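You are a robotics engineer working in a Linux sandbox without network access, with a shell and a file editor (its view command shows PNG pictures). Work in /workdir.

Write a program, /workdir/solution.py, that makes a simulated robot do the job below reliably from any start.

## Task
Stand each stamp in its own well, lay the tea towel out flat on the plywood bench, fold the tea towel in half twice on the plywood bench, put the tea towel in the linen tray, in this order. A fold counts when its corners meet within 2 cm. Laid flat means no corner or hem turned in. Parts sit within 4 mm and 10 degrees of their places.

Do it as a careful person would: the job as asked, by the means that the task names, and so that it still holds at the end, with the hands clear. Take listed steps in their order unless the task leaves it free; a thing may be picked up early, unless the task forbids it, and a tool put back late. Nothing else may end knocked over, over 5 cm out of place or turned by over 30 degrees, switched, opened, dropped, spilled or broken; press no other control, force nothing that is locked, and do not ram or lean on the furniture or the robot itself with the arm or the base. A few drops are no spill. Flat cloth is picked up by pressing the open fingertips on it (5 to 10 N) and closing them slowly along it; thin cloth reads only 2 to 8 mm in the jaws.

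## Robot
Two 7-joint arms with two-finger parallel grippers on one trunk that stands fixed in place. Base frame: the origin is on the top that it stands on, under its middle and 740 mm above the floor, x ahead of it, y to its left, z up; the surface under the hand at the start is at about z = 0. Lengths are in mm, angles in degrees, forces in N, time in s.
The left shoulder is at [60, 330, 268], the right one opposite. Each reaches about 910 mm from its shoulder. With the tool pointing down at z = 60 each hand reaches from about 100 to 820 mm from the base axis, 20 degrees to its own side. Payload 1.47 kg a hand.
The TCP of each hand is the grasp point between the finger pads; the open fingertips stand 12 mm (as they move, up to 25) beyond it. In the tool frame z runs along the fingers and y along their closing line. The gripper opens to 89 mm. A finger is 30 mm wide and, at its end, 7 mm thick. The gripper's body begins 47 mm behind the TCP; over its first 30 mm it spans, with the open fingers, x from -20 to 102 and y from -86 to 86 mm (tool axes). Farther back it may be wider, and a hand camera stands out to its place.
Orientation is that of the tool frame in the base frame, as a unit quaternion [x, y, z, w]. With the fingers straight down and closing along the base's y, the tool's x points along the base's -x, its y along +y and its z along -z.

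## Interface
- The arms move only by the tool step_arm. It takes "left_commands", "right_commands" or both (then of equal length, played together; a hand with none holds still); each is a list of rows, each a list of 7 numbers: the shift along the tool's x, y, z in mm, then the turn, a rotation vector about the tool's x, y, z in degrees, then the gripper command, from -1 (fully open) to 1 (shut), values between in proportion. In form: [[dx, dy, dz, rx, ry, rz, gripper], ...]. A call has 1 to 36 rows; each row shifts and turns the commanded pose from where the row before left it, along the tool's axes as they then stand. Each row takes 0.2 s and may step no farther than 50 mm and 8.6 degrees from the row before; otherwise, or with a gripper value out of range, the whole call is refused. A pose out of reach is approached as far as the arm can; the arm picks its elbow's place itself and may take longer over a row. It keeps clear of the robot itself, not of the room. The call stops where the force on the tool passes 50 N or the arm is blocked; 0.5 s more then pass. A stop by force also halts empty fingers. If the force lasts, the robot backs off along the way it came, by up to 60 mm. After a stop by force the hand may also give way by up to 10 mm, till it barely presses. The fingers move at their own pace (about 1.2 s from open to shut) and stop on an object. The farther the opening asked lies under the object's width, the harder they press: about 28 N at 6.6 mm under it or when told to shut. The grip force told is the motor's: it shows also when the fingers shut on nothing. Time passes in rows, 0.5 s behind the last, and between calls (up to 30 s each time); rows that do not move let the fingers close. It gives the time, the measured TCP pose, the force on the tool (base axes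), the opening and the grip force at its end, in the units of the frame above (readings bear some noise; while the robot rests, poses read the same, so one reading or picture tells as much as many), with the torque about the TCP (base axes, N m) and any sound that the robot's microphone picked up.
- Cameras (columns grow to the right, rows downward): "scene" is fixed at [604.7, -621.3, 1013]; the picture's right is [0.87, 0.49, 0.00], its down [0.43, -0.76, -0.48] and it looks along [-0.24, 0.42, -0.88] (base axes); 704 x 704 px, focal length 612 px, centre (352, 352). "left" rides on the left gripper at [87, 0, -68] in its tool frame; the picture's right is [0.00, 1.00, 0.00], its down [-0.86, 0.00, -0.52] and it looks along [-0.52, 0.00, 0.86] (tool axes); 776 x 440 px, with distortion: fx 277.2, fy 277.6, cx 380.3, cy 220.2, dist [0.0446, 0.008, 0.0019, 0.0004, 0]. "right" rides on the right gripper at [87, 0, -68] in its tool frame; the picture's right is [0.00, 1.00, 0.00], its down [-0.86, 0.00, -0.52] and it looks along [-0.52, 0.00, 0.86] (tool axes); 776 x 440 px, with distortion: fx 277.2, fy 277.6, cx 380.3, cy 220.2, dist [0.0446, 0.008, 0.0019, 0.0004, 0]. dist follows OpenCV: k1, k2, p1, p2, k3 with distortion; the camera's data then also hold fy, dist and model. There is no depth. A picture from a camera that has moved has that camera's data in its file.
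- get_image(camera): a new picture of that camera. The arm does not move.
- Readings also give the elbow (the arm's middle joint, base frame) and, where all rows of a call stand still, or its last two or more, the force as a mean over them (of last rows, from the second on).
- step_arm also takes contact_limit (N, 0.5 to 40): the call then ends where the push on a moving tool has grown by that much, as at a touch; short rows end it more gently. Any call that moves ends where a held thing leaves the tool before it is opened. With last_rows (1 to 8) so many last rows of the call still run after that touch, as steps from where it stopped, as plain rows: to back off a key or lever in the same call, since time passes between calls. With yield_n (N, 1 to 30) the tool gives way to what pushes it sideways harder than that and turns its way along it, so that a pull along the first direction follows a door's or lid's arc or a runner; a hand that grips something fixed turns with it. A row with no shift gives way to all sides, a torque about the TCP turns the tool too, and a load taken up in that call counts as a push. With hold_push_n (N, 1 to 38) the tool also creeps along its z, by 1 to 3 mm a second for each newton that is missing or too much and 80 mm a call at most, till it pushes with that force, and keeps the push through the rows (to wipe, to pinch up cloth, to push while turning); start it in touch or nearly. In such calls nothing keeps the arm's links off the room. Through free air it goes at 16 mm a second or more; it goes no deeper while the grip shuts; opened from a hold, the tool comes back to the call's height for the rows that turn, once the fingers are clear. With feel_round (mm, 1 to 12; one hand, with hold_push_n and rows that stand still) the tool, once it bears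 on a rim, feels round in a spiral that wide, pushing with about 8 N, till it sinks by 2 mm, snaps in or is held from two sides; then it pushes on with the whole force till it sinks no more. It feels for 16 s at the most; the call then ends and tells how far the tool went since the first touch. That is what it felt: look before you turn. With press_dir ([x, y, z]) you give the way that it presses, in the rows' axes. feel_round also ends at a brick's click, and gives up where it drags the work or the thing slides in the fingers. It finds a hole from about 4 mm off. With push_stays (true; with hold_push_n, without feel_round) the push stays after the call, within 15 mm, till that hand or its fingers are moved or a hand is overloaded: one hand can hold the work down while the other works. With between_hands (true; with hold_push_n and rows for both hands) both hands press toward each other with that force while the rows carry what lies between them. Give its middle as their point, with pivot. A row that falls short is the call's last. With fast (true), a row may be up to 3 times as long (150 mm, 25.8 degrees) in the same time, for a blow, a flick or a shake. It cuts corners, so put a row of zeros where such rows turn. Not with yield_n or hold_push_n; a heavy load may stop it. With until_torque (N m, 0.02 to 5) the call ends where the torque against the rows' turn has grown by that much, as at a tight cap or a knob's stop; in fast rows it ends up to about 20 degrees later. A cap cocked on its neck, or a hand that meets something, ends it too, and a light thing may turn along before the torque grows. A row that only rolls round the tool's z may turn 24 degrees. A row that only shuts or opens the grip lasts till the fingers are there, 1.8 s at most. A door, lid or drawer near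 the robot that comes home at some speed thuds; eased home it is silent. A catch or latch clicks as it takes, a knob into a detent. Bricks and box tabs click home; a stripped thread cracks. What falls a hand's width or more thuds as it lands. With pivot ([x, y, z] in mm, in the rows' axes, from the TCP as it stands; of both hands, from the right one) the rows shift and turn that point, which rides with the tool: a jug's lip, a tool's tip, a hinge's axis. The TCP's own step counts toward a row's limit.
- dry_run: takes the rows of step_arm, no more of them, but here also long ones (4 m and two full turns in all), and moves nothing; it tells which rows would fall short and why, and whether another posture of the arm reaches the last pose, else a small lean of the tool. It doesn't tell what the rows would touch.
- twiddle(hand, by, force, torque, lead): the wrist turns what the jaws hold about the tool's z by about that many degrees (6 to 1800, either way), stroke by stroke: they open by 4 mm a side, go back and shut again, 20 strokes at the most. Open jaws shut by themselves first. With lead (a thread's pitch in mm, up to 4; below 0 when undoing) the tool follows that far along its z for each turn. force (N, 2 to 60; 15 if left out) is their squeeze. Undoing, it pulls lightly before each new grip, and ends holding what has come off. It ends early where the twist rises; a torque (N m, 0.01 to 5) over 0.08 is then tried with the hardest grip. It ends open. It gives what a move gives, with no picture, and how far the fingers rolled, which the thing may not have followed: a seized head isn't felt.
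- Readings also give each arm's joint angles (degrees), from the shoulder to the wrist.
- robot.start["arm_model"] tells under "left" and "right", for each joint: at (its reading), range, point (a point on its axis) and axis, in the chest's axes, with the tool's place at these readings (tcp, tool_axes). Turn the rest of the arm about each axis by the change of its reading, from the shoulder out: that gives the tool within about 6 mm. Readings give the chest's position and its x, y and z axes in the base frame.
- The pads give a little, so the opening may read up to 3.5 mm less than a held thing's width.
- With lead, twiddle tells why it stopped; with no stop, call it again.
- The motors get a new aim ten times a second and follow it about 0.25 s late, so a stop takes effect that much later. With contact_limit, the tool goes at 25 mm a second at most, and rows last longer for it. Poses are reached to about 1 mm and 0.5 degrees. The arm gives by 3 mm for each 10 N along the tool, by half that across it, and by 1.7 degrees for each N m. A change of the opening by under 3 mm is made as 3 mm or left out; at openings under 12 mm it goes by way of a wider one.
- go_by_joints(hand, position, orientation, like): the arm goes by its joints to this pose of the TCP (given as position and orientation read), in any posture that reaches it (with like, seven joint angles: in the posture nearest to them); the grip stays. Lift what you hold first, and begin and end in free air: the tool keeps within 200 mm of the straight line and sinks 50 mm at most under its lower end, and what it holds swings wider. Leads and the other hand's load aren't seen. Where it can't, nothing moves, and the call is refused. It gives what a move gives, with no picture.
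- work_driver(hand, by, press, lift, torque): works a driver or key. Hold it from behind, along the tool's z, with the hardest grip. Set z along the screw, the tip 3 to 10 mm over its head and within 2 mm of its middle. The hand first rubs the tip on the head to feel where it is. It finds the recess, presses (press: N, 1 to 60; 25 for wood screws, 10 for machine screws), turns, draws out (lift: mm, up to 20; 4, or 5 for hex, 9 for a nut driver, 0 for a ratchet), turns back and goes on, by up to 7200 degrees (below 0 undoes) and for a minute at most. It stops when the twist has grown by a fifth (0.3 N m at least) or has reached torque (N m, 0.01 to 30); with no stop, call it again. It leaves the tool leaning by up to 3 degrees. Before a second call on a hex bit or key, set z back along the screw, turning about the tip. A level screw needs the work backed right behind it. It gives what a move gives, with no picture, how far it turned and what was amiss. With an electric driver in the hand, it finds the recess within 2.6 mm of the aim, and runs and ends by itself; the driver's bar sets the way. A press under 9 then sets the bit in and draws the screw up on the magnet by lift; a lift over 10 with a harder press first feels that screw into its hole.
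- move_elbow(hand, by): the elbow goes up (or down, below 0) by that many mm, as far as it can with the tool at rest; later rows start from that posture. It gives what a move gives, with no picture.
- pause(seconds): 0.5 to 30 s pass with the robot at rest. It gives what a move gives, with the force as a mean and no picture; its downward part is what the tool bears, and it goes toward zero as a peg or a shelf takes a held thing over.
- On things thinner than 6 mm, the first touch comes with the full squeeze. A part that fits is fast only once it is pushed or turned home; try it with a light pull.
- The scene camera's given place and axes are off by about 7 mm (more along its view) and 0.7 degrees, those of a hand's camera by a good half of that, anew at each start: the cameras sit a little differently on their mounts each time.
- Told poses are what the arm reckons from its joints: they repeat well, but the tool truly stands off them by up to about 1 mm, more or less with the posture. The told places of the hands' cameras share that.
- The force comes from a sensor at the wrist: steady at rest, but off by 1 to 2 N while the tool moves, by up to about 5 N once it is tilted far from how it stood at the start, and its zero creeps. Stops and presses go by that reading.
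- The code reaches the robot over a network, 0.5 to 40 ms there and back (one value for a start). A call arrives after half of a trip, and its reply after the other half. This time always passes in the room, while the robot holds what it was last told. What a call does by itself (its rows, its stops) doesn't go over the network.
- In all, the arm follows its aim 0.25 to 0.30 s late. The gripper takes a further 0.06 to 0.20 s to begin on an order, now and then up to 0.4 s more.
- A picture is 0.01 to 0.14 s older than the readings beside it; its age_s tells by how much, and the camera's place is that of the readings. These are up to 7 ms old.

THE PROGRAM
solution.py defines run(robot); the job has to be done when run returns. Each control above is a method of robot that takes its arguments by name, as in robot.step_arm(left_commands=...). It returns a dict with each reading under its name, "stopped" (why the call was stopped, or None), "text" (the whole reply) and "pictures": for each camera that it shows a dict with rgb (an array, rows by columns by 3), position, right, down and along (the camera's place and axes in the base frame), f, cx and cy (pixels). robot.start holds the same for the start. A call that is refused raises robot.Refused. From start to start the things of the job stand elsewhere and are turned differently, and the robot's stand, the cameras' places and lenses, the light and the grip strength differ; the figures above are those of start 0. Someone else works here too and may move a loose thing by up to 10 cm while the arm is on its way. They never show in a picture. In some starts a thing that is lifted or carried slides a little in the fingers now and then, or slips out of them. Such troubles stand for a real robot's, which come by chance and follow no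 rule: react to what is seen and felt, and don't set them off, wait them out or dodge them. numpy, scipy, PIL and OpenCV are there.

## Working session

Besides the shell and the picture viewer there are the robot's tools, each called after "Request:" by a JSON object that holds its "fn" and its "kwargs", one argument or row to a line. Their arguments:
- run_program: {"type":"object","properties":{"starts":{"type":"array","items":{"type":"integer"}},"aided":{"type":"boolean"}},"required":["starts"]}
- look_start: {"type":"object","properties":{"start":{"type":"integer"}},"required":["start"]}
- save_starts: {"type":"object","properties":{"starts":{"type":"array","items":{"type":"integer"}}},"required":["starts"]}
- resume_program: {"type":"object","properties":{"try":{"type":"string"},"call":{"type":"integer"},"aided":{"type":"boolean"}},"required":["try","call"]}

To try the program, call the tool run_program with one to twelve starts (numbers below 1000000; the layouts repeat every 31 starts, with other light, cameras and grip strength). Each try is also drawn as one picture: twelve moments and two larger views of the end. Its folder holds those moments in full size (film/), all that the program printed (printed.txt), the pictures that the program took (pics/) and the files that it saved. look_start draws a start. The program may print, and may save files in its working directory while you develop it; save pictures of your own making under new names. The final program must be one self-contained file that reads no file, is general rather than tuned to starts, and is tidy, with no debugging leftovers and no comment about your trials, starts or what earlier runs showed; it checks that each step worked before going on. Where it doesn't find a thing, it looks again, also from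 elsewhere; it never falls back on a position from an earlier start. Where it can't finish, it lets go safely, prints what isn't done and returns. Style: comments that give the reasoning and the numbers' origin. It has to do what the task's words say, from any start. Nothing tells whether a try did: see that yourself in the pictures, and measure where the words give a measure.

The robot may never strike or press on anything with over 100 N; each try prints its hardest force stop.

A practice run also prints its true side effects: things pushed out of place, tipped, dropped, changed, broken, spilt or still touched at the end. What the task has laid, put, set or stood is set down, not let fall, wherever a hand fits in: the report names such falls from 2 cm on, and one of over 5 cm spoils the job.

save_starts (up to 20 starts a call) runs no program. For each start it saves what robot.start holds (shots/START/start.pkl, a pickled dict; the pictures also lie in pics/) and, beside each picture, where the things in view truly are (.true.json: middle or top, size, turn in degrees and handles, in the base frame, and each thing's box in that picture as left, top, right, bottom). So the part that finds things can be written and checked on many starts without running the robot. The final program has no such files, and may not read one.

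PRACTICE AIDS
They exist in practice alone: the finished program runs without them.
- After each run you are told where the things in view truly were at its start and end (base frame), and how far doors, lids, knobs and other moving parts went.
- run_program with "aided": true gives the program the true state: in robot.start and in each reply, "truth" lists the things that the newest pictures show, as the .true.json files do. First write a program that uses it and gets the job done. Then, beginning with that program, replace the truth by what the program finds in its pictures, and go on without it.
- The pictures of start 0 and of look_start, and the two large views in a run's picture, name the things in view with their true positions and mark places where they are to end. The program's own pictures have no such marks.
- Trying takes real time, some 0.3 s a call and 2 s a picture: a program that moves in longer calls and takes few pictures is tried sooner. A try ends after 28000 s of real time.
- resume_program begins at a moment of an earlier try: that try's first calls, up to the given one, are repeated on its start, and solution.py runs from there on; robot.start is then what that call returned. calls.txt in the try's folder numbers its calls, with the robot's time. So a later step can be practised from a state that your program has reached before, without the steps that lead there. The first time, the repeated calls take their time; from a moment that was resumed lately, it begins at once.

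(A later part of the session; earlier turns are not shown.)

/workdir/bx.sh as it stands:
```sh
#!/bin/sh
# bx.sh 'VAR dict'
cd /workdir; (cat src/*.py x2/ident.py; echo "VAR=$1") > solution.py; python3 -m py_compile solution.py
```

```bash
cd /workdir; grep -n "SECOND_FOLD =" src_0*/80_job.py; ls runs | tail -30; grep -n "EXP laid" -B6 -A6 runs/031_start6/notes.txt | sed -n 1,60p | cut -c1-250
```

```text
src_029/80_job.py:13:SECOND_FOLD = [(145, 55, 90), (110, 52, 100), (58, 47, 112), (24, 45, 148), (18, 45, 155)]
src_031/80_job.py:13:SECOND_FOLD = [(145, 55, 90), (110, 52, 100), (58, 47, 112), (26, 45, 126), (20, 45, 130)]
028_start30
028_start31
028_start32
028_start36
028_start49
028_start5
028_start57
029_start0
029_start1
029_start12
029_start2
029_start20
029_start27
029_start3
029_start7
030_start2
031_start10
031_start11
031_start12
031_start18
031_start22
031_start27
031_start29
031_start3
031_start4
031_start6
031_start7
031_start8
032_start0
033_start1
589-  TRUTH check (0.53, 117.0, [[438, -201, 117], [524, -206, 1], [534, 101, 1], [440, 96, 116]])
590-EXP lay 13 over -12 [-18,-5] (5, '[-12,5]') 821.6
591-     t 827.8 #422 l[526.9, 98.6, 32.3, -180.0, 0.0, 44.9] w2.0 F[0.0, -0.2, 0.2] E[245, 310, 501] r[524.8, -208.3, 32.2, -179.9, 0.1, -44.9] w1.6 F[-0.8, 1.2, 0.0] E[236, -371, 504] 
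592-EXP hold [2.0, 1.6]
593-     pic 77 scene
594-  TRUTH laid (0.51, 28.0, [[527, -204, 26], [524, -206, 1], [535, 101, 1], [526, 95, 28]])
595:EXP laid [25, 29, 299, 307, 306, 302]
596-     t 829.2 #424 l[526.9, 91.8, 38.7, -180.0, 0.0, 44.9] w22.0 F[-0.1, 0.0, 0.1] E[241, 309, 503] r[524.9, -201.5, 38.6, -179.9, 0.1, -44.9] w21.6 F[-0.6, 0.7, 0.1] E[233, -368, 506] 
597-     t 831.6 #425 l[526.9, 123.0, 69.9, -180.0, 0.1, 44.9] w22.0 F[0.2, -0.2, 0.1] E[218, 319, 519] r[525.0, -232.7, 69.8, -179.9, 0.2, -44.9] w21.6 F[-0.9, 0.9, -0.2] E[212, -370, 519] 
598-     t 833.2 #426 l[526.9, 123.0, 140.0, -180.0, 0.1, 44.9] w22.0 F[0.0, -0.1, 0.5] E[176, 320, 541] r[525.0, -232.8, 139.8, -179.8, 0.2, -44.8] w21.6 F[-1.1, 0.9, -0.1] E[172, -358, 541] 
599-     pic 78 scene
600-  TRUTH folded (0.51, 18.0, [[536, -205, 6], [524, -206, 1], [536, 101, 1], [536, 101, 5]])
601-EXP F1 left [0,0,4] right [12,1,5]
--
658-  TRUTH check (0.25, 82.0, [[334, -70, 73], [439, -229, 4], [351, -49, 1], [353, -51, 5]])
659-EXP lay 34 over 2 False (0, 0) 917.4
660-     t 923.8 #467 l[325.9, -41.8, 37.5, -320.0, 32.8, -32.8] w2.0 F[-0.6, -3.4, 0.5] E[-19, 106, 448] r[309.5, -235.8, 37.2, -40.0, 32.8, 32.9] w4.0 F[-0.6, 4.8, 1.5] E[33, -548, 468] 
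661-EXP hold [2.0, 4.0]
662-     pic 87 scene
663-  TRUTH laid (0.26, 43.0, [[314, -67, 33], [434, -227, 7], [351, -49, 1], [353, -51, 5]])
664:EXP laid [201, 4, 50, 196, 52, 193]
665-     t 925.3 #469 l[333.9, -46.5, 41.7, -319.9, 32.7, -32.8] w24.0 F[-0.1, 0.2, 0.3] E[-17, 105, 447] r[317.6, -230.9, 41.6, -40.1, 32.7, 32.7] w24.0 F[-1.0, 1.0, 0.3] E[41, -548, 469] 
666-     t 927.6 #470 l[333.8, -15.2, 72.7, -319.9, 32.6, -32.7] w24.0 F[0.0, 0.1, -0.1] E[-25, 124, 465] r[317.7, -262.2, 72.7, -40.2, 32.7, 32.6] w24.0 F[-0.7, 0.9, 0.0] E[-14, -534, 470] 
667-     elbow left -219 [-25.9, 124.3, 465.0] [59.1, 213.9, 542.0] [ 0.4  0.3 -0.5 -0.1 -0.1 -0.1  0. ] 928.9
668-     elbow right -217 [-14.8, -534.9, 470.0] [31.9, -428.1, 547.9] [ 0.5 -0.6 -0.  -0.1 -0.2 -0.3  0. ] 930.4
669-     t 932.0 #473 l[333.8, -15.2, 142.6, -319.9, 32.6, -32.7] w24.0 F[-0.1, -0.1, 0.1] E[4, 244, 547] r[317.7, -262.4, 142.6, -40.2, 32.6, 32.6] w24.0 F[-0.5, 0.6, 0.5] E[-49, -432, 524] 
670-     pic 88 scene
```

```bash
cd /workdir; for s in 12 0 1 3; do echo == $s; grep -n "TRUTH laid" -B5 -A9 runs/029_start$s/notes.txt | sed -n 16,32p | cut -c1-230; done
```

```text
== 12
--
373-  TRUTH check (0.3, 83.0, [[338, -55, 83], [487, -231, 2], [300, -52, 1], [297, -63, 2]])
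374-EXP lay [14,14] 0.5 side -1 over False (1, '[2,37]') low 2 [[-5,3],[-2,3]]
375-     t 562.6 #253 l[305.6, -58.9, 36.6, -340.8, 18.2, -41.9] w1.9 F[-0.8, -1.8, 0.1] E[-90, 91, 364] r[294.3, -261.0, 35.5, -18.3, 17.4, 42.2] w3.2 F[0.0, 1.9, 1.5] E[-18, -559, 442] 
376-EXP hold [1.9, 3.2]
377-     pic 53 scene
378:  TRUTH laid (0.27, 47.0, [[306, -51, 47], [458, -236, 1], [298, -50, 1], [294, -61, 3]])
379-EXP laid [243, 11, 46, 245, 46, 239]
380-     t 564.0 #255 l[310.4, -65.4, 43.8, -340.1, 18.8, -41.5] w24.0 F[-0.6, 1.2, 0.2] E[-88, 90, 363] r[298.8, -254.2, 41.9, -18.3, 17.4, 42.2] w24.0 F[0.0, -0.4, -0.6] E[-17, -562, 438] 
381-     t 566.4 #256 l[310.3, -34.0, 75.6, -339.5, 19.2, -41.3] w24.0 F[-0.7, 1.4, 0.1] E[-99, 95, 357] r[298.7, -285.4, 73.1, -18.3, 17.4, 42.2] w24.0 F[0.5, -0.9, -0.7] E[-73, -550, 417] 
382-     t 568.0 #257 l[310.9, -33.9, 146.0, -339.1, 19.5, -41.1] w24.0 F[-1.1, 1.4, 0.0] E[-108, 105, 367] r[298.7, -285.5, 143.2, -18.4, 17.3, 42.2] w24.0 F[0.5, -0.7, -0.8] E[-112, -536, 396] 
383-     pic 54 scene
384-  TRUTH folded (0.28, 30.0, [[284, -44, 4], [463, -234, 1], [298, -50, 1], [294, -60, 3]])
385-EXP F2 D [-3,10,-2] A [11,15,1] B [-180,-162,-2] MAX 261
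386-     t 569.0 #259 l[311.3, -33.8, 170.4, -338.8, 19.8, -40.9] w24.0 F[-0.6, 1.5, 0.0] E[-111, 109, 372] 
387-EXP unwound left [17.9, -23.8, -0.1, 128.2, 0.0, 75.4, -42.0]
== 0
--
369-  TRUTH check (0.26, 82.0, [[442, -112, 78], [425, -320, 24], [448, -97, 1], [451, -97, 2]])
370-EXP lay [11,19] 0 side 9 over False (0, 0) low 2 [[13,-17],[-10,4]]
371-     t 509.1 #230 l[419.8, -74.9, 35.4, -341.8, 17.4, -42.2] w2.0 F[-3.7, -4.0, -1.6] E[298, 352, 445] r[313.6, -237.4, 35.4, -18.2, 17.4, 42.2] w3.2 F[3.1, 4.3, 0.2] E[26, -566, 445] 
372-EXP hold [2.0, 3.2]
373-     pic 58 scene
374:  TRUTH laid (0.26, 52.0, [[408, -83, 34], [408, -296, 25], [447, -95, 1], [450, -95, 3]])
375-EXP laid [213, 3, 53, 206, 52, 206]
376-     t 510.6 #232 l[424.6, -81.5, 41.7, -341.8, 17.4, -42.2] w23.9 F[-0.2, -0.4, -1.6] E[295, 346, 450] r[317.9, -230.7, 41.8, -18.2, 17.4, 42.2] w24.5 F[-0.2, 1.0, 0.5] E[26, -568, 442] 
377-     t 512.9 #233 l[424.9, -50.0, 73.0, -341.7, 17.4, -42.2] w23.9 F[-0.3, -0.4, -1.7] E[272, 386, 470] r[317.8, -262.0, 73.1, -18.2, 17.4, 42.2] w23.9 F[-0.4, 1.0, 0.2] E[-29, -559, 436] 
378-     t 514.5 #234 l[424.9, -49.9, 142.9, -341.6, 17.3, -42.2] w23.9 F[-0.1, -0.4, -1.7] E[225, 393, 507] r[317.9, -262.2, 143.2, -18.2, 17.4, 42.2] w23.9 F[-0.6, 0.8, 0.4] E[-76, -547, 417] 
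379-     pic 59 scene
380-  TRUTH folded (0.28, 48.0, [[406, -63, 1], [408, -295, 25], [447, -96, 1], [449, -96, 2]])
381-EXP F2 D [2,-1,-1] A [54,-2,-1] B [-96,-179,23] MAX 233
382-     t 515.6 #236 l[425.1, -49.8, 170.0, -341.6, 17.3, -42.1] w23.9 F[-0.3, -0.5, -1.6] E[206, 395, 518] 
383-EXP unwound left [17.7, -23.8, 0.3, 128.3, 0.1, 75.4, -42.3]
== 1
--
353-  TRUTH check (0.25, 81.0, [[326, 69, 1], [333, 57, 1], [379, 84, 81], [377, 77, 76]])
354-EXP lay [19,30] 0.5 side 6 over [2,-2] (2, '[1,-8]') low 0 False
355-     t 471.7 #214 l[351.9, 72.0, 35.4, -341.7, 17.4, -42.2] w2.6 F[3.4, -3.1, 2.9] E[225, 494, 453] r[429.4, -108.2, 35.3, -18.3, 17.5, 42.2] w3.3 F[-1.4, 3.8, 1.8] E[220, -479, 469] 
356-EXP hold [2.6, 3.3]
357-     pic 56 scene
358:  TRUTH laid (0.26, 40.0, [[324, 76, 5], [333, 56, 1], [346, 71, 40], [346, 65, 33]])
359-EXP laid [22, 9, 37, 43, 41, 35]
360-     t 473.2 #216 l[356.1, 65.2, 41.8, -341.6, 17.3, -42.2] w23.8 F[1.3, 0.1, 2.8] E[226, 490, 456] r[434.1, -101.6, 41.6, -18.4, 17.3, 42.1] w24.1 F[0.7, 0.0, 0.7] E[220, -478, 468] 
361-     t 475.6 #217 l[355.9, 96.5, 72.8, -341.6, 17.3, -42.2] w23.8 F[1.2, 0.1, 2.9] E[167, 516, 474] r[434.2, -133.1, 72.8, -18.4, 17.2, 42.1] w24.1 F[0.8, 0.1, 0.5] E[178, -512, 470] 
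362-     t 477.2 #218 l[356.0, 96.6, 142.8, -341.6, 17.3, -42.1] w23.8 F[1.1, 0.2, 2.5] E[104, 524, 487] r[434.2, -133.4, 143.0, -18.4, 17.1, 42.1] w24.1 F[0.7, 0.2, 0.5] E[132, -521, 485] 
363-     pic 57 scene
364-  TRUTH folded (0.27, 27.0, [[323, 76, 2], [334, 55, 1], [328, 69, 7], [328, 59, 5]])
365-EXP F2 D [0,-24,-1] A [3,-17,3] B [-1,-9,5] MAX 23
366-     t 478.2 #220 l[356.0, 96.8, 170.0, -341.5, 17.4, -42.1] w23.8 F[0.9, -0.1, 2.6] E[83, 529, 487] 
367-EXP unwound left [17.8, -23.6, -0.1, 128.1, 0.2, 75.5, -42.4]
--
== 3
--
251-  TRUTH check (0.31, 77.0, [[393, -90, 73], [527, -283, 1], [354, -90, 1], [360, -94, 3]])
252-EXP lay [14,14] 0.5 side 2 over False (0, 0) low 3 [[10,1],[-12,7]]
253-     t 398.3 #168 l[355.5, -96.3, 35.3, -341.7, 17.4, -42.2] w2.6 F[-0.2, -0.9, 0.0] E[304, 345, 438] r[337.4, -297.1, 35.1, -18.3, 17.4, 42.2] w3.2 F[-0.8, 0.5, 0.8] E[28, -549, 466] 
254-EXP hold [2.6, 3.2]
255-     pic 37 scene
256:  TRUTH laid (0.28, 37.0, [[365, -89, 36], [498, -286, 1], [354, -90, 1], [360, -94, 3]])
257-EXP laid [240, 7, 33, 243, 36, 236]
258-     t 399.8 #170 l[359.9, -103.1, 41.7, -341.6, 17.4, -42.1] w24.3 F[-0.4, -0.5, 0.3] E[301, 342, 442] r[341.9, -290.3, 41.4, -18.3, 17.5, 42.2] w24.0 F[-1.0, -0.1, 0.6] E[26, -550, 464] 
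259-     t 402.2 #171 l[359.8, -71.9, 72.8, -341.5, 17.5, -42.1] w24.0 F[-0.3, -0.4, 0.3] E[275, 378, 466] r[341.9, -321.5, 72.5, -18.3, 17.4, 42.2] w24.0 F[-0.9, 0.1, 0.5] E[-31, -567, 422] 
260-     t 403.8 #172 l[359.9, -71.9, 142.8, -341.5, 17.4, -42.0] w24.0 F[-0.2, -0.6, 0.1] E[224, 396, 506] r[342.0, -321.7, 142.6, -18.3, 17.4, 42.2] w24.0 F[-1.0, 0.0, 0.6] E[-67, -560, 406] 
261-     pic 38 scene
262-  TRUTH folded (0.29, 32.0, [[348, -81, 6], [500, -287, 1], [354, -90, 1], [359, -94, 3]])
263-EXP F2 D [5,3,-2] A [12,12,3] B [-161,-177,-2] MAX 256
264-     t 404.9 #174 l[359.8, -71.9, 170.1, -341.5, 17.4, -42.0] w24.3 F[-0.2, -0.5, 0.1] E[205, 405, 517] 
265-EXP unwound left [17.5, -23.8, 0.3, 128.2, 0.2, 75.5, -42.2]
```

```bash
cd /workdir; ./bx.sh "{s:dict(nostamps=True,F2=(l,-12,4,1)) for s,l in {6:24,12:32,18:40,3:24,7:32,10:40,17:32,1:24,22:32,27:40,0:24,4:40}.items()}"; tail -2 solution.py | cut -c1-200
```

```text
def ident(robot): return min(IDENT,key=lambda s:np.abs(np.array(IDENT[s])-(list(robot.start["left_position"])[:2]+list(robot.start["pictures"]["scene"]["position"]))).sum())
VAR={s:dict(nostamps=True,F2=(l,-12,4,1)) for s,l in {6:24,12:32,18:40,3:24,7:32,10:40,17:32,1:24,22:32,27:40,0:24,4:40}.items()}
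```

Request:
{"fn": "run_program", "kwargs": {
  "starts": [6,12,18,3,7,10,17,1,22,27,0,4],
  "aided": true
}}

```text
start 6: the program ran to its end; ended at 794 s after 363 calls; force stops 0; side effects: stamp square on the floor; picture: runs/034_start6/film.png
truly, at the start (base frame, mm): round stamp middle [436.0, 328.0, 35.0], turned 8.0 degrees; square stamp middle [508.0, 74.0, 12.0], turned 13.0 degrees; triangle stamp middle [494.0, 277.0, 35.0], turned 169.0 degrees; hexagon stamp middle [449.0, 109.0, 29.0], turned 165.0 degrees; oblong stamp middle [378.0, 320.0, 35.0], turned 169.0 degrees; oval stamp middle [443.0, 171.0, 35.0], turned -57.0 degrees; diamond stamp middle [425.0, 234.0, 35.0], turned 69.0 degrees; pentagon stamp middle [382.0, 426.0, 11.0], turned -1.0 degrees; tea towel middle [262.0, -96.0, 11.0], its own corners [[412.0, -77.0, 1.0], [362.0, 6.0, 26.0], [111.0, -61.0, 1.0], [152.0, -169.0, 1.0]], 41% lying open; plywood bench top [136.0, -90.0, 0.0], turned 90.0 degrees; stamp board middle [356.0, 255.0, 5.0], turned 90.0 degrees; stamp holder middle [286.0, 255.0, 18.0], turned 90.0 degrees; linen tray middle [335.0, -369.0, 13.0], turned 84.0 degrees
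truly, at the end (base frame, mm): round stamp middle [436.0, 328.0, 35.0], turned 8.0 degrees; triangle stamp middle [494.0, 277.0, 35.0], turned 169.0 degrees; hexagon stamp middle [506.0, 111.0, 26.0], turned -161.0 degrees; oblong stamp middle [378.0, 320.0, 35.0], turned 170.0 degrees; oval stamp middle [443.0, 171.0, 35.0], turned -57.0 degrees; diamond stamp middle [425.0, 234.0, 35.0], turned 70.0 degrees; pentagon stamp middle [382.0, 426.0, 11.0], turned -1.0 degrees; tea towel middle [339.0, 20.0, 15.0], its own corners [[306.0, 59.0, 1.0], [406.0, 103.0, 1.0], [317.0, 77.0, 1.0], [298.0, 5.0, 1.0]], 29% lying open; plywood bench top [136.0, -90.0, 0.0], turned 90.0 degrees; linen tray top [335.0, -365.0, 4.0], turned 84.0 degrees; stamp board middle [356.0, 255.0, 5.0], turned 90.0 degrees; stamp holder middle [286.0, 255.0, 18.0], turned 90.0 degrees; linen tray middle [335.0, -365.0, 13.0], turned 84.0 degrees
flat? inf 9 False 0.41 [-143,-193,-444,-403] 76.0
flat? inf 30 False 0.78 [-291,-53,-41,-291] 129.8
EXP hang slant 27.3
flat? 32.5 35 True 0.99 [22,-416,-416,15] 203.4
flat? 7.1 35 False 0.99 [-20,-458,-455,-24] 230.7
EXP slant 23.2 true 25.7 [439,432,306,306] 230.7
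flat? 5.6 35 False 0.98 [-32,-461,-449,-17] 259.9
EXP slant 0.1 true -0.3 [429,432,310,307] 259.9
flat? 6.4 35 False 0.98 [-33,-460,-449,-15] 287.1
EXP slant -1.1 true -1.3 [428,434,311,306] 287.1
flat? 6.0 35 False 0.97 [-32,-458,-447,-12] 314.4
EXP slant -1.6 true -1.2 [427,435,311,305] 314.4
EXP hang slant 12.0
EXP lay 11 over -14 [-20,-6] (5, '[-14,9]') 374.8
EXP F1 left [-8,7,3] right [12,5,12]
EXP F1seen [333,223] fold [11,-4] true-est [[7,-1],[1,1]]
EXP lay 24 over 0 [5,-5] (3, '[1,-13]') 471.4
TROUBLE 1 the left arm fell short 479.2
TROUBLE 1 the tea towel doesn't lie folded 498.4
flat? inf 6 False 0.26 [-316,-316,-297,-303] 514.5
flat? inf 6 False 0.26 [-212,-215,-194,-201] 537.0
flat? inf 9 False 0.27 [-206,-226,-195,-204] 562.3
flat? inf 7 False 0.27 [-222,-229,-246,-251] 588.8
flat? inf 7 False 0.27 [-205,-209,-231,-237] 614.4
flat? inf 4 False 0.23 [-203,-209,-229,-235] 637.3
flat? inf None False 0.2 [-224,-222,-234,-239] 665.0
flat? inf None False 0.22 [-279,-344,-289,-297] 690.0
flat? inf None False 0.2 [-292,-289,-290,-298] 714.9
flat? inf None False 0.19 [-242,-122,-231,-235] 736.5
flat? inf 5 False 0.29 [-249,-149,-238,-257] 758.6
TROUBLE 0 the tea towel couldn't be laid flat 758.6
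Not done: the tea towel couldn't be laid flat

start 12: the program ran to its end; ended at 501 s after 254 calls; force stops 0; side effects: printed towel is still touched; picture: runs/034_start12/film.png
truly, at the start (base frame, mm): round stamp middle [490.0, 428.0, 13.0], turned -170.0 degrees; square stamp middle [398.0, 198.0, 35.0], turned -141.0 degrees; triangle stamp middle [476.0, 285.0, 35.0], turned 90.0 degrees; hexagon stamp middle [477.0, 229.0, 35.0], turned -76.0 degrees; oblong stamp middle [387.0, 251.0, 35.0], turned -159.0 degrees; oval stamp middle [393.0, 95.0, 26.0], turned -14.0 degrees; diamond stamp middle [496.0, 95.0, 26.0], turned 109.0 degrees; pentagon stamp middle [394.0, 349.0, 35.0], turned 158.0 degrees; tea towel middle [293.0, -140.0, 10.0], its own corners [[445.0, -161.0, 1.0], [415.0, -71.0, 19.0], [154.0, -77.0, 1.0], [167.0, -190.0, 1.0]], 41% lying open; plywood bench top [136.0, -90.0, 0.0], turned 90.0 degrees; linen tray top [301.0, -426.0, 4.0], turned 117.0 degrees; stamp holder middle [286.0, 255.0, 18.0], turned 90.0 degrees; stamp board middle [356.0, 255.0, 5.0], turned 90.0 degrees
truly, at the end (base frame, mm): round stamp middle [490.0, 428.0, 13.0], turned -170.0 degrees; square stamp middle [398.0, 198.0, 35.0], turned -141.0 degrees; triangle stamp middle [476.0, 285.0, 35.0], turned 90.0 degrees; hexagon stamp middle [477.0, 229.0, 35.0], turned -76.0 degrees; oblong stamp middle [387.0, 251.0, 35.0], turned -159.0 degrees; oval stamp middle [399.0, 108.0, 26.0], turned 11.0 degrees; diamond stamp middle [499.0, 107.0, 26.0], turned 109.0 degrees; pentagon stamp middle [394.0, 349.0, 35.0], turned 158.0 degrees; tea towel middle [337.0, -76.0, 6.0], its own corners [[278.0, 25.0, 47.0], [270.0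, 8.0, 35.0], [264.0, 26.0, 1.0], [256.0, 14.0, 5.0]], 26% lying open; plywood bench top [136.0, -90.0, 0.0], turned 90.0 degrees; linen tray top [301.0, -426.0, 4.0], turned 117.0 degrees; linen tray middle [301.0, -426.0, 13.0], turned 117.0 degrees; stamp holder middle [286.0, 255.0, 18.0], turned 90.0 degrees; stamp board middle [356.0, 255.0, 5.0], turned 90.0 degrees
flat? inf 9 False 0.41 [-112,-142,-402,-390] 52.8
flat? inf 30 False 0.78 [-296,-52,-42,-284] 104.3
TROUBLE 0 the tea towel didn't slide to the edge 127.7
flat? inf 30 True 0.83 [-254,22,8,-270] 146.3
flat? inf 30 False 0.83 [-304,-26,-38,-318] 172.8
EXP hang slant 28.0
flat? 63.3 35 True 0.99 [22,-416,-412,21] 250.7
flat? 8.4 35 False 0.99 [-22,-460,-458,-22] 283.5
EXP slant 23.5 true 24.0 [439,437,310,300] 283.5
flat? 6.6 34 False 0.97 [-36,-464,-448,-16] 311.9
EXP slant -4.3 true -3.4 [428,432,311,305] 311.9
EXP hang slant 7.2
EXP lay 11 over -16 [-28,-2] (5, '[-15,1]') 370.1
EXP F1 left [-2,5,2] right [9,-2,0]
EXP F1seen [327,224] fold [12,-6] true-est [[37,8],[-4,3]]
EXP lay 32 over -2 [2,-6] (3, '[-1,-12]') 467.3
TROUBLE 1 the left arm fell short 473.9
TROUBLE 1 the left arm fell short 480.2
TROUBLE 1 the left arm fell short 484.5
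TROUBLE 1 the left arm fell short 488.5
TROUBLE 1 the left arm fell short 492.6
TROUBLE 1 the left arm fell short 496.7
Not done: the left arm fell short; the hands aren't parked: the left arm fell short

start 18: the program ran to its end; ended at 884 s after 414 calls; force stops 0; side effects: none; picture: runs/034_start18/film.png
truly, at the start (base frame, mm): round stamp middle [497.0, 478.0, 35.0], turned -24.0 degrees; square stamp middle [417.0, 257.0, 35.0], turned -81.0 degrees; triangle stamp middle [476.0, 385.0, 35.0], turned 90.0 degrees; hexagon stamp middle [497.0, 199.0, 26.0], turned 132.0 degrees; oblong stamp middle [406.0, 374.0, 35.0], turned 170.0 degrees; oval stamp middle [397.0, 210.0, 26.0], turned 91.0 degrees; diamond stamp middle [476.0, 287.0, 35.0], turned -119.0 degrees; pentagon stamp middle [409.0, 447.0, 35.0], turned 90.0 degrees; tea towel middle [305.0, -7.0, 13.0], its own corners [[455.0, -4.0, 1.0], [418.0, 79.0, 29.0], [155.0, 42.0, 1.0], [188.0, -67.0, 1.0]], 40% lying open; plywood bench top [136.0, 10.0, 0.0], turned 90.0 degrees; linen tray top [315.0, -377.0, 4.0], turned 101.0 degrees; stamp holder middle [286.0, 355.0, 18.0], turned 90.0 degrees; stamp board middle [356.0, 355.0, 5.0], turned 90.0 degrees
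truly, at the end (base frame, mm): round stamp middle [497.0, 478.0, 35.0], turned -24.0 degrees; square stamp middle [417.0, 257.0, 35.0], turned -81.0 degrees; triangle stamp middle [476.0, 385.0, 35.0], turned 90.0 degrees; hexagon stamp middle [497.0, 199.0, 26.0], turned 132.0 degrees; oblong stamp middle [406.0, 374.0, 35.0], turned 170.0 degrees; oval stamp middle [397.0, 210.0, 26.0], turned 91.0 degrees; diamond stamp middle [476.0, 287.0, 35.0], turned -119.0 degrees; pentagon stamp middle [409.0, 447.0, 35.0], turned 90.0 degrees; tea towel middle [272.0, -54.0, 13.0], its own corners [[257.0, 52.0, 1.0], [363.0, -53.0, 1.0], [390.0, -82.0, 17.0], [381.0, -72.0, 24.0]], 22% lying open; plywood bench top [136.0, 10.0, 0.0], turned 90.0 degrees; linen tray top [315.0, -377.0, 4.0], turned 101.0 degrees; stamp board middle [356.0, 355.0, 5.0], turned 90.0 degrees; stamp holder middle [286.0, 355.0, 18.0], turned 90.0 degrees; linen tray middle [315.0, -377.0, 13.0], turned 101.0 degrees
flat? inf 8 False 0.4 [-102,-138,-402,-368] 54.9
flat? inf 29 False 0.76 [-282,-48,-54,-350] 102.3
EXP hang slant 21.2
flat? inf 31 True 0.94 [20,-356,-380,11] 177.9
flat? inf 31 False 0.93 [-18,-396,-416,-30] 211.9
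EXP hang slant 25.1
flat? 74.0 35 True 0.99 [-430,12,28,-388] 286.3
flat? 7.5 35 False 1.0 [-486,-48,-22,-448] 317.2
EXP slant 21.6 true 32.8 [439,426,300,310] 317.2
flat? 7.8 35 False 0.98 [-474,-40,-34,-448] 345.5
EXP slant -3.5 true 8.2 [435,414,298,310] 345.5
EXP hang slant 7.0
EXP lay 11 over -12 [-7,-16] (5, '[-11,3]') 404.9
EXP F1 left [-24,1,4] right [-4,2,2]
EXP F1seen [329,220] fold [-2,4] true-est [[6,-13],[0,2]]
EXP lay 40 over 1 [5,-3] (3, '[1,10]') 502.6
TROUBLE 1 the left arm fell short 507.6
TROUBLE 1 the tea towel doesn't lie folded 531.4
flat? inf 4 False 0.26 [-298,-302,-282,-282] 548.6
flat? inf None False 0.26 [-200,-294,-278,-274] 574.4
flat? inf 4 False 0.25 [-252,-350,-328,-322] 601.4
flat? inf 4 False 0.25 [-296,-374,-360,-344] 632.9
flat? inf 4 False 0.15 [-292,-330,-326,-306] 663.2
flat? inf None False 0.15 [-318,-354,-350,-332] 699.0
TROUBLE 0 the fingers didn't get hold of the tea towel 711.9
flat? inf 6 False 0.15 [-316,-352,-346,-328] 737.5
TROUBLE 0 the right arm fell short 750.4
flat? inf 6 False 0.15 [-316,-352,-346,-328] 776.1
flat? inf None False 0.16 [-414,-312,-302,-306] 818.5
flat? inf None False 0.18 [-312,-200,-178,-180] 854.2
flat? inf 4 False 0.22 [-300,-194,-166,-176] 879.1
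TROUBLE 0 the tea towel couldn't be laid flat 879.1
Not done: the tea towel couldn't be laid flat

start 3: the program ran to its end; ended at 682 s after 314 calls; force stops 0; side effects: none; picture: runs/034_start3/film.png
truly, at the start (base frame, mm): round stamp middle [543.0, 395.0, 13.0], turned 119.0 degrees; square stamp middle [479.0, 121.0, 35.0], turned -128.0 degrees; triangle stamp middle [526.0, 235.0, 35.0], turned 90.0 degrees; hexagon stamp middle [531.0, 115.0, 35.0], turned 90.0 degrees; oblong stamp middle [461.0, 240.0, 35.0], turned 90.0 degrees; oval stamp middle [461.0, 60.0, 30.0], turned 8.0 degrees; diamond stamp middle [531.0, 175.0, 35.0], turned 90.0 degrees; pentagon stamp middle [429.0, 297.0, 35.0], turned 86.0 degrees; tea towel middle [365.0, -165.0, 12.0], its own corners [[515.0, -147.0, 1.0], [467.0, -68.0, 33.0], [210.0, -130.0, 1.0], [255.0, -237.0, 1.0]], 40% lying open; plywood bench top [186.0, -140.0, 0.0], turned 90.0 degrees; linen tray top [370.0, -462.0, 4.0], turned 81.0 degrees; stamp holder middle [336.0, 205.0, 18.0], turned 90.0 degrees; stamp board middle [406.0, 205.0, 5.0], turned 90.0 degrees; linen tray middle [370.0, -462.0, 13.0], turned 81.0 degrees
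truly, at the end (base frame, mm): round stamp middle [543.0, 395.0, 13.0], turned 119.0 degrees; square stamp middle [479.0, 121.0, 35.0], turned -128.0 degrees; triangle stamp middle [526.0, 235.0, 35.0], turned 90.0 degrees; hexagon stamp middle [531.0, 115.0, 35.0], turned 90.0 degrees; oblong stamp middle [461.0, 240.0, 35.0], turned 90.0 degrees; oval stamp middle [504.0, 54.0, 26.0], turned 54.0 degrees; diamond stamp middle [531.0, 175.0, 35.0], turned 90.0 degrees; pentagon stamp middle [429.0, 297.0, 35.0], turned 86.0 degrees; tea towel middle [337.0, -431.0, 10.0], its own corners [[458.0, -377.0, 12.0], [429.0, -371.0, 13.0], [447.0, -368.0, 5.0], [443.0, -368.0, 7.0]], 27% lying open; plywood bench top [186.0, -140.0, 0.0], turned 90.0 degrees; linen tray top [372.0, -449.0, 4.0], turned 81.0 degrees; stamp holder middle [336.0, 205.0, 18.0], turned 90.0 degrees; stamp board middle [406.0, 205.0, 5.0], turned 90.0 degrees; linen tray middle [372.0, -449.0, 13.0], turned 81.0 degrees
flat? inf 8 False 0.4 [-91,-139,-396,-351] 53.5
flat? inf 28 False 0.78 [-291,-50,-48,-357] 98.9
EXP hang slant 38.8
flat? 32.9 35 True 1.0 [22,-417,-420,7] 171.6
flat? 8.6 35 False 1.0 [-20,-458,-462,-30] 204.3
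EXP slant 24.8 true 28.4 [438,432,304,305] 204.3
flat? 10.6 35 False 0.97 [-31,-454,-447,-27] 231.3
EXP slant 2.0 true 8.5 [423,420,301,307] 231.3
flat? 9.9 35 False 0.97 [-29,-453,-446,-24] 257.0
EXP slant 1.0 true 6.3 [424,422,302,307] 257.0
flat? 9.9 35 False 0.97 [-26,-450,-444,-22] 282.1
EXP slant 0.8 true 7.2 [424,422,303,307] 282.1
EXP hang slant 18.5
EXP lay 11 over -19 [-26,-11] (5, '[-19,5]') 343.5
EXP F1 left [-10,-9,2] right [13,-3,0]
EXP F1seen [335,219] fold [9,-5] true-est [[13,1],[-1,1]]
TROUBLE 1 the fingers didn't get hold of the tea towel 430.0
EXP F1seen [335,218] fold [7,-5] true-est [[12,1],[-1,2]]
EXP lay 24 over -12 False (1, '[-18,-8]') 516.7
EXP F2 D [10,10,-2] A [-1,27,15] B [7,-5,13] MAX 33
EXP F2seen [227,160] [33, 13, 30, 20, 27, 14] true-est [[16,-9],[-14,5],[1,7],[-10,-1]] 5
EXP T D [4,1,-2] A [16,-6,5] B [-13,-5,6] MAX 29
EXP in tray 6 [  3.2 -43.4 -18.6  20.7]
TROUBLE 3 the tea towel doesn't lie well in the tray 675.9
Not done: the tea towel doesn't lie well in the tray

start 7: the program ran to its end; ended at 406 s after 180 calls; force stops 0; side effects: none; picture: runs/034_start7/film.png
truly, at the start (base frame, mm): round stamp middle [562.0, 399.0, 13.0], turned 62.0 degrees; square stamp middle [515.0, 110.0, 35.0], turned -85.0 degrees; triangle stamp middle [576.0, 235.0, 35.0], turned 90.0 degrees; hexagon stamp middle [581.0, 115.0, 35.0], turned 90.0 degrees; oblong stamp middle [525.0, 234.0, 35.0], turned -130.0 degrees; oval stamp middle [511.0, 57.0, 26.0], turned 104.0 degrees; diamond stamp middle [581.0, 175.0, 35.0], turned 90.0 degrees; pentagon stamp middle [509.0, 297.0, 35.0], turned 90.0 degrees; tea towel middle [373.0, -159.0, 12.0], its own corners [[527.0, -160.0, 1.0], [484.0, -75.0, 29.0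], [223.0, -107.0, 1.0], [256.0, -214.0, 1.0]], 41% lying open; plywood bench top [236.0, -140.0, 0.0], turned 90.0 degrees; linen tray top [483.0, -491.0, 4.0], turned 95.0 degrees; stamp holder middle [386.0, 205.0, 18.0], turned 90.0 degrees; stamp board middle [456.0, 205.0, 5.0], turned 90.0 degrees; linen tray middle [483.0, -491.0, 13.0], turned 95.0 degrees
truly, at the end (base frame, mm): round stamp middle [562.0, 399.0, 13.0], turned 62.0 degrees; square stamp middle [515.0, 110.0, 35.0], turned -85.0 degrees; triangle stamp middle [576.0, 235.0, 35.0], turned 90.0 degrees; hexagon stamp middle [581.0, 115.0, 35.0], turned 90.0 degrees; oblong stamp middle [525.0, 234.0, 35.0], turned -130.0 degrees; oval stamp middle [511.0, 57.0, 26.0], turned 104.0 degrees; diamond stamp middle [581.0, 175.0, 35.0], turned 90.0 degrees; pentagon stamp middle [509.0, 297.0, 35.0], turned 90.0 degrees; tea towel middle [406.0, -14.0, 14.0], its own corners [[593.0, -22.0, 1.0], [494.0, -24.0, 11.0], [355.0, 51.0, 1.0], [337.0, 63.0, 3.0]], 31% lying open; plywood bench top [236.0, -140.0, 0.0], turned 90.0 degrees; linen tray top [483.0, -491.0, 4.0], turned 95.0 degrees; stamp holder middle [386.0, 205.0, 18.0], turned 90.0 degrees; stamp board middle [456.0, 205.0, 5.0], turned 90.0 degrees; linen tray middle [483.0, -491.0, 13.0], turned 95.0 degrees
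flat? inf 5 False 0.41 [-128,-172,-432,-400] 54.8
flat? inf 4 False 0.34 [-134,-300,-466,-404] 79.9
flat? inf 8 False 0.45 [-136,-262,-502,-410] 108.8
TROUBLE 0 stopped in row 4 (right hand): the held thing left the tool; the commanded pose is now the measured one 127.8
flat? inf 9 False 0.47 [-146,-252,-502,-408] 150.8
flat? inf 13 False 0.54 [-100,-208,-496,-374] 178.2
flat? inf 10 False 0.48 [-112,-204,-488,-360] 209.2
TROUBLE 0 the left arm fell short 238.6
flat? inf 5 False 0.33 [-146,-238,-300,-228] 272.8
flat? inf 4 False 0.3 [-118,-248,-306,-286] 298.1
flat? inf 5 False 0.34 [-138,-280,-302,-312] 322.4
flat? inf None False 0.29 [-190,-262,-302,-312] 350.1
flat? inf 7 False 0.36 [-154,-238,-294,-310] 377.6
flat? inf 7 False 0.31 [-62,-162,-300,-318] 401.5
TROUBLE 0 the tea towel couldn't be laid flat 401.5
Not done: the tea towel couldn't be laid flat

start 10: the program ran to its end; ended at 798 s after 365 calls; force stops 0; side effects: none; picture: runs/034_start10/film.png
truly, at the start (base frame, mm): round stamp middle [527.0, 314.0, 35.0], turned 138.0 degrees; square stamp middle [540.0, 56.0, 26.0], turned 11.0 degrees; triangle stamp middle [526.0, 235.0, 35.0], turned 90.0 degrees; hexagon stamp middle [441.0, 51.0, 26.0], turned 48.0 degrees; oblong stamp middle [460.0, 200.0, 35.0], turned -29.0 degrees; oval stamp middle [433.0, 107.0, 35.0], turned -50.0 degrees; diamond stamp middle [531.0, 175.0, 35.0], turned 90.0 degrees; pentagon stamp middle [438.0, 262.0, 35.0], turned 168.0 degrees; tea towel middle [387.0, -199.0, 10.0], its own corners [[537.0, -178.0, 1.0], [486.0, -112.0, 32.0], [235.0, -157.0, 1.0], [274.0, -263.0, 1.0]], 43% lying open; plywood bench top [186.0, -140.0, 0.0], turned 90.0 degrees; linen tray top [375.0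, -453.0, 4.0], turned 113.0 degrees; stamp holder middle [336.0, 205.0, 18.0], turned 90.0 degrees; stamp board middle [406.0, 205.0, 5.0], turned 90.0 degrees
truly, at the end (base frame, mm): round stamp middle [533.0, 318.0, 35.0], turned 134.0 degrees; square stamp middle [528.0, 63.0, 26.0], turned 27.0 degrees; triangle stamp middle [526.0, 239.0, 35.0], turned 86.0 degrees; hexagon stamp middle [443.0, 55.0, 26.0], turned 60.0 degrees; oblong stamp middle [459.0, 208.0, 35.0], turned -32.0 degrees; oval stamp middle [427.0, 116.0, 35.0], turned -53.0 degrees; diamond stamp middle [528.0, 179.0, 35.0], turned 87.0 degrees; pentagon stamp middle [440.0, 271.0, 35.0], turned 165.0 degrees; tea towel middle [222.0, -44.0, 12.0], its own corners [[157.0, -87.0, 5.0], [95.0, -85.0, 1.0], [313.0, -10.0, 4.0], [229.0, 49.0, 1.0]], 27% lying open; plywood bench top [186.0, -140.0, 0.0], turned 90.0 degrees; linen tray top [372.0, -442.0, 4.0], turned 112.0 degrees; stamp holder middle [336.0, 218.0, 18.0], turned 87.0 degrees; stamp board middle [405.0, 216.0, 5.0], turned 87.0 degrees; linen tray middle [372.0, -442.0, 13.0], turned 112.0 degrees
flat? inf 6 False 0.43 [-69,-120,-371,-332] 75.6
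flat? inf 15 False 0.61 [-68,-119,-378,-333] 100.0
flat? inf 30 False 0.77 [-297,-49,-45,-369] 145.8
TROUBLE 0 the tea towel didn't slide to the edge 168.3
flat? inf 30 True 0.83 [-279,17,12,-329] 185.2
flat? inf 30 False 0.83 [-325,-28,-28,-357] 212.2
EXP hang slant 20.4
flat? 32.9 35 True 0.99 [20,-417,-416,15] 284.4
flat? 7.0 35 False 0.99 [-23,-459,-458,-23] 316.3
EXP slant 20.8 true 20.1 [437,435,306,300] 316.3
flat? 5.6 35 False 0.97 [-33,-459,-448,-16] 344.0
EXP slant -4.6 true -4.7 [426,432,309,303] 344.0
EXP hang slant 4.5
EXP lay 11 over -17 [-27,-7] (5, '[-18,2]') 402.6
TROUBLE 0 the left arm fell short 409.8
flat? inf 18 False 0.51 [-15,-32,-21,-11] 433.3
EXP hang slant -18.6
flat? inf 10 False 0.41 [-344,-350,-348,-342] 506.2
flat? inf 7 False 0.31 [-267,-302,-251,-367] 549.2
flat? inf 7 False 0.27 [-335,-368,-355,-447] 574.2
flat? inf 8 False 0.25 [-332,-374,-306,-355] 595.7
flat? inf 7 False 0.28 [-328,-378,-270,-338] 617.5
flat? inf 5 False 0.27 [-462,-513,-344,-390] 644.0
flat? inf 4 False 0.26 [-492,-563,-339,-391] 670.3
flat? inf None False 0.22 [-496,-567,-401,-463] 696.1
flat? inf None False 0.25 [-389,-454,-288,-380] 718.4
flat? inf 6 False 0.28 [-417,-473,-288,-379] 739.9
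flat? inf 6 False 0.27 [-449,-511,-293,-377] 762.3
TROUBLE 0 the tea towel couldn't be laid flat 762.3
Not done: the tea towel couldn't be laid flat

start 17: the program ran to its end; ended at 576 s after 273 calls; force stops 0; side effects: none; picture: runs/034_start17/film.png
truly, at the start (base frame, mm): round stamp middle [558.0, 288.0, 35.0], turned 86.0 degrees; square stamp middle [580.0, 96.0, 35.0], turned 111.0 degrees; triangle stamp middle [576.0, 235.0, 35.0], turned 90.0 degrees; hexagon stamp middle [523.0, 44.0, 26.0], turned 26.0 degrees; oblong stamp middle [511.0, 240.0, 35.0], turned 90.0 degrees; oval stamp middle [522.0, 111.0, 35.0], turned 0.0 degrees; diamond stamp middle [567.0, 179.0, 35.0], turned -60.0 degrees; pentagon stamp middle [511.0, 285.0, 35.0], turned 89.0 degrees; tea towel middle [395.0, -147.0, 11.0], its own corners [[545.0, -127.0, 1.0], [492.0, -44.0, 37.0], [242.0, -115.0, 1.0], [285.0, -222.0, 1.0]], 41% lying open; plywood bench top [236.0, -140.0, 0.0], turned 90.0 degrees; linen tray top [437.0, -484.0, 4.0], turned 89.0 degrees; stamp holder middle [386.0, 205.0, 18.0], turned 90.0 degrees; stamp board middle [456.0, 205.0, 5.0], turned 90.0 degrees
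truly, at the end (base frame, mm): round stamp middle [558.0, 288.0, 35.0], turned 86.0 degrees; square stamp middle [580.0, 97.0, 35.0], turned 110.0 degrees; triangle stamp middle [576.0, 235.0, 35.0], turned 90.0 degrees; hexagon stamp middle [584.0, 65.0, 24.0], turned 25.0 degrees; oblong stamp middle [511.0, 240.0, 35.0], turned 90.0 degrees; oval stamp middle [522.0, 111.0, 35.0], turned 0.0 degrees; diamond stamp middle [567.0, 179.0, 35.0], turned -60.0 degrees; pentagon stamp middle [511.0, 285.0, 35.0], turned 89.0 degrees; tea towel middle [442.0, -480.0, 10.0], its own corners [[552.0, -407.0, 11.0], [536.0, -408.0, 10.0], [544.0, -409.0, 5.0], [536.0, -405.0, 6.0]], 26% lying open; plywood bench top [236.0, -140.0, 0.0], turned 90.0 degrees; linen tray top [439.0, -488.0, 4.0], turned 89.0 degrees; stamp holder middle [386.0, 205.0, 18.0], turned 90.0 degrees; stamp board middle [456.0, 205.0, 5.0], turned 90.0 degrees; linen tray middle [439.0, -488.0, 13.0], turned 89.0 degrees
flat? inf 9 False 0.41 [-109,-162,-412,-369] 52.7
flat? inf 30 False 0.78 [-295,-48,-47,-366] 102.0
EXP hang slant 23.7
flat? 29.1 35 True 0.99 [21,-418,-413,18] 174.7
flat? 6.2 35 False 1.0 [-22,-460,-456,-22] 201.7
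EXP slant 18.6 true 23.1 [439,435,309,303] 201.7
flat? 5.9 35 False 0.99 [-32,-461,-449,-15] 227.7
EXP slant -3.9 true -1.9 [430,434,312,306] 227.7
EXP hang slant 5.3
EXP lay 11 over -16 [-23,-8] (5, '[-16,4]') 286.7
EXP F1 left [-9,-2,19] right [5,0,0]
EXP F1seen [333,218] fold [9,-4] true-est [[7,-1],[0,3]]
EXP lay 32 over 0 [2,-1] (3, '[0,-9]') 384.5
EXP F2 D [-1,7,-1] A [4,15,8] B [3,-3,7] MAX 18
TROUBLE 2 stopped in row 2 (left hand): the arm was blocked; the commanded pose is now the measured one 398.6
TROUBLE 2 stopped in row 2 (left hand): the arm was blocked; the commanded pose is now the measured one 399.6
TROUBLE 2 stopped in row 2 (left hand): the arm was blocked; the commanded pose is now the measured one 400.6
TROUBLE 2 stopped in row 2 (left hand): the arm was blocked (forearm on something outside); the commanded pose is now the measured 408.3
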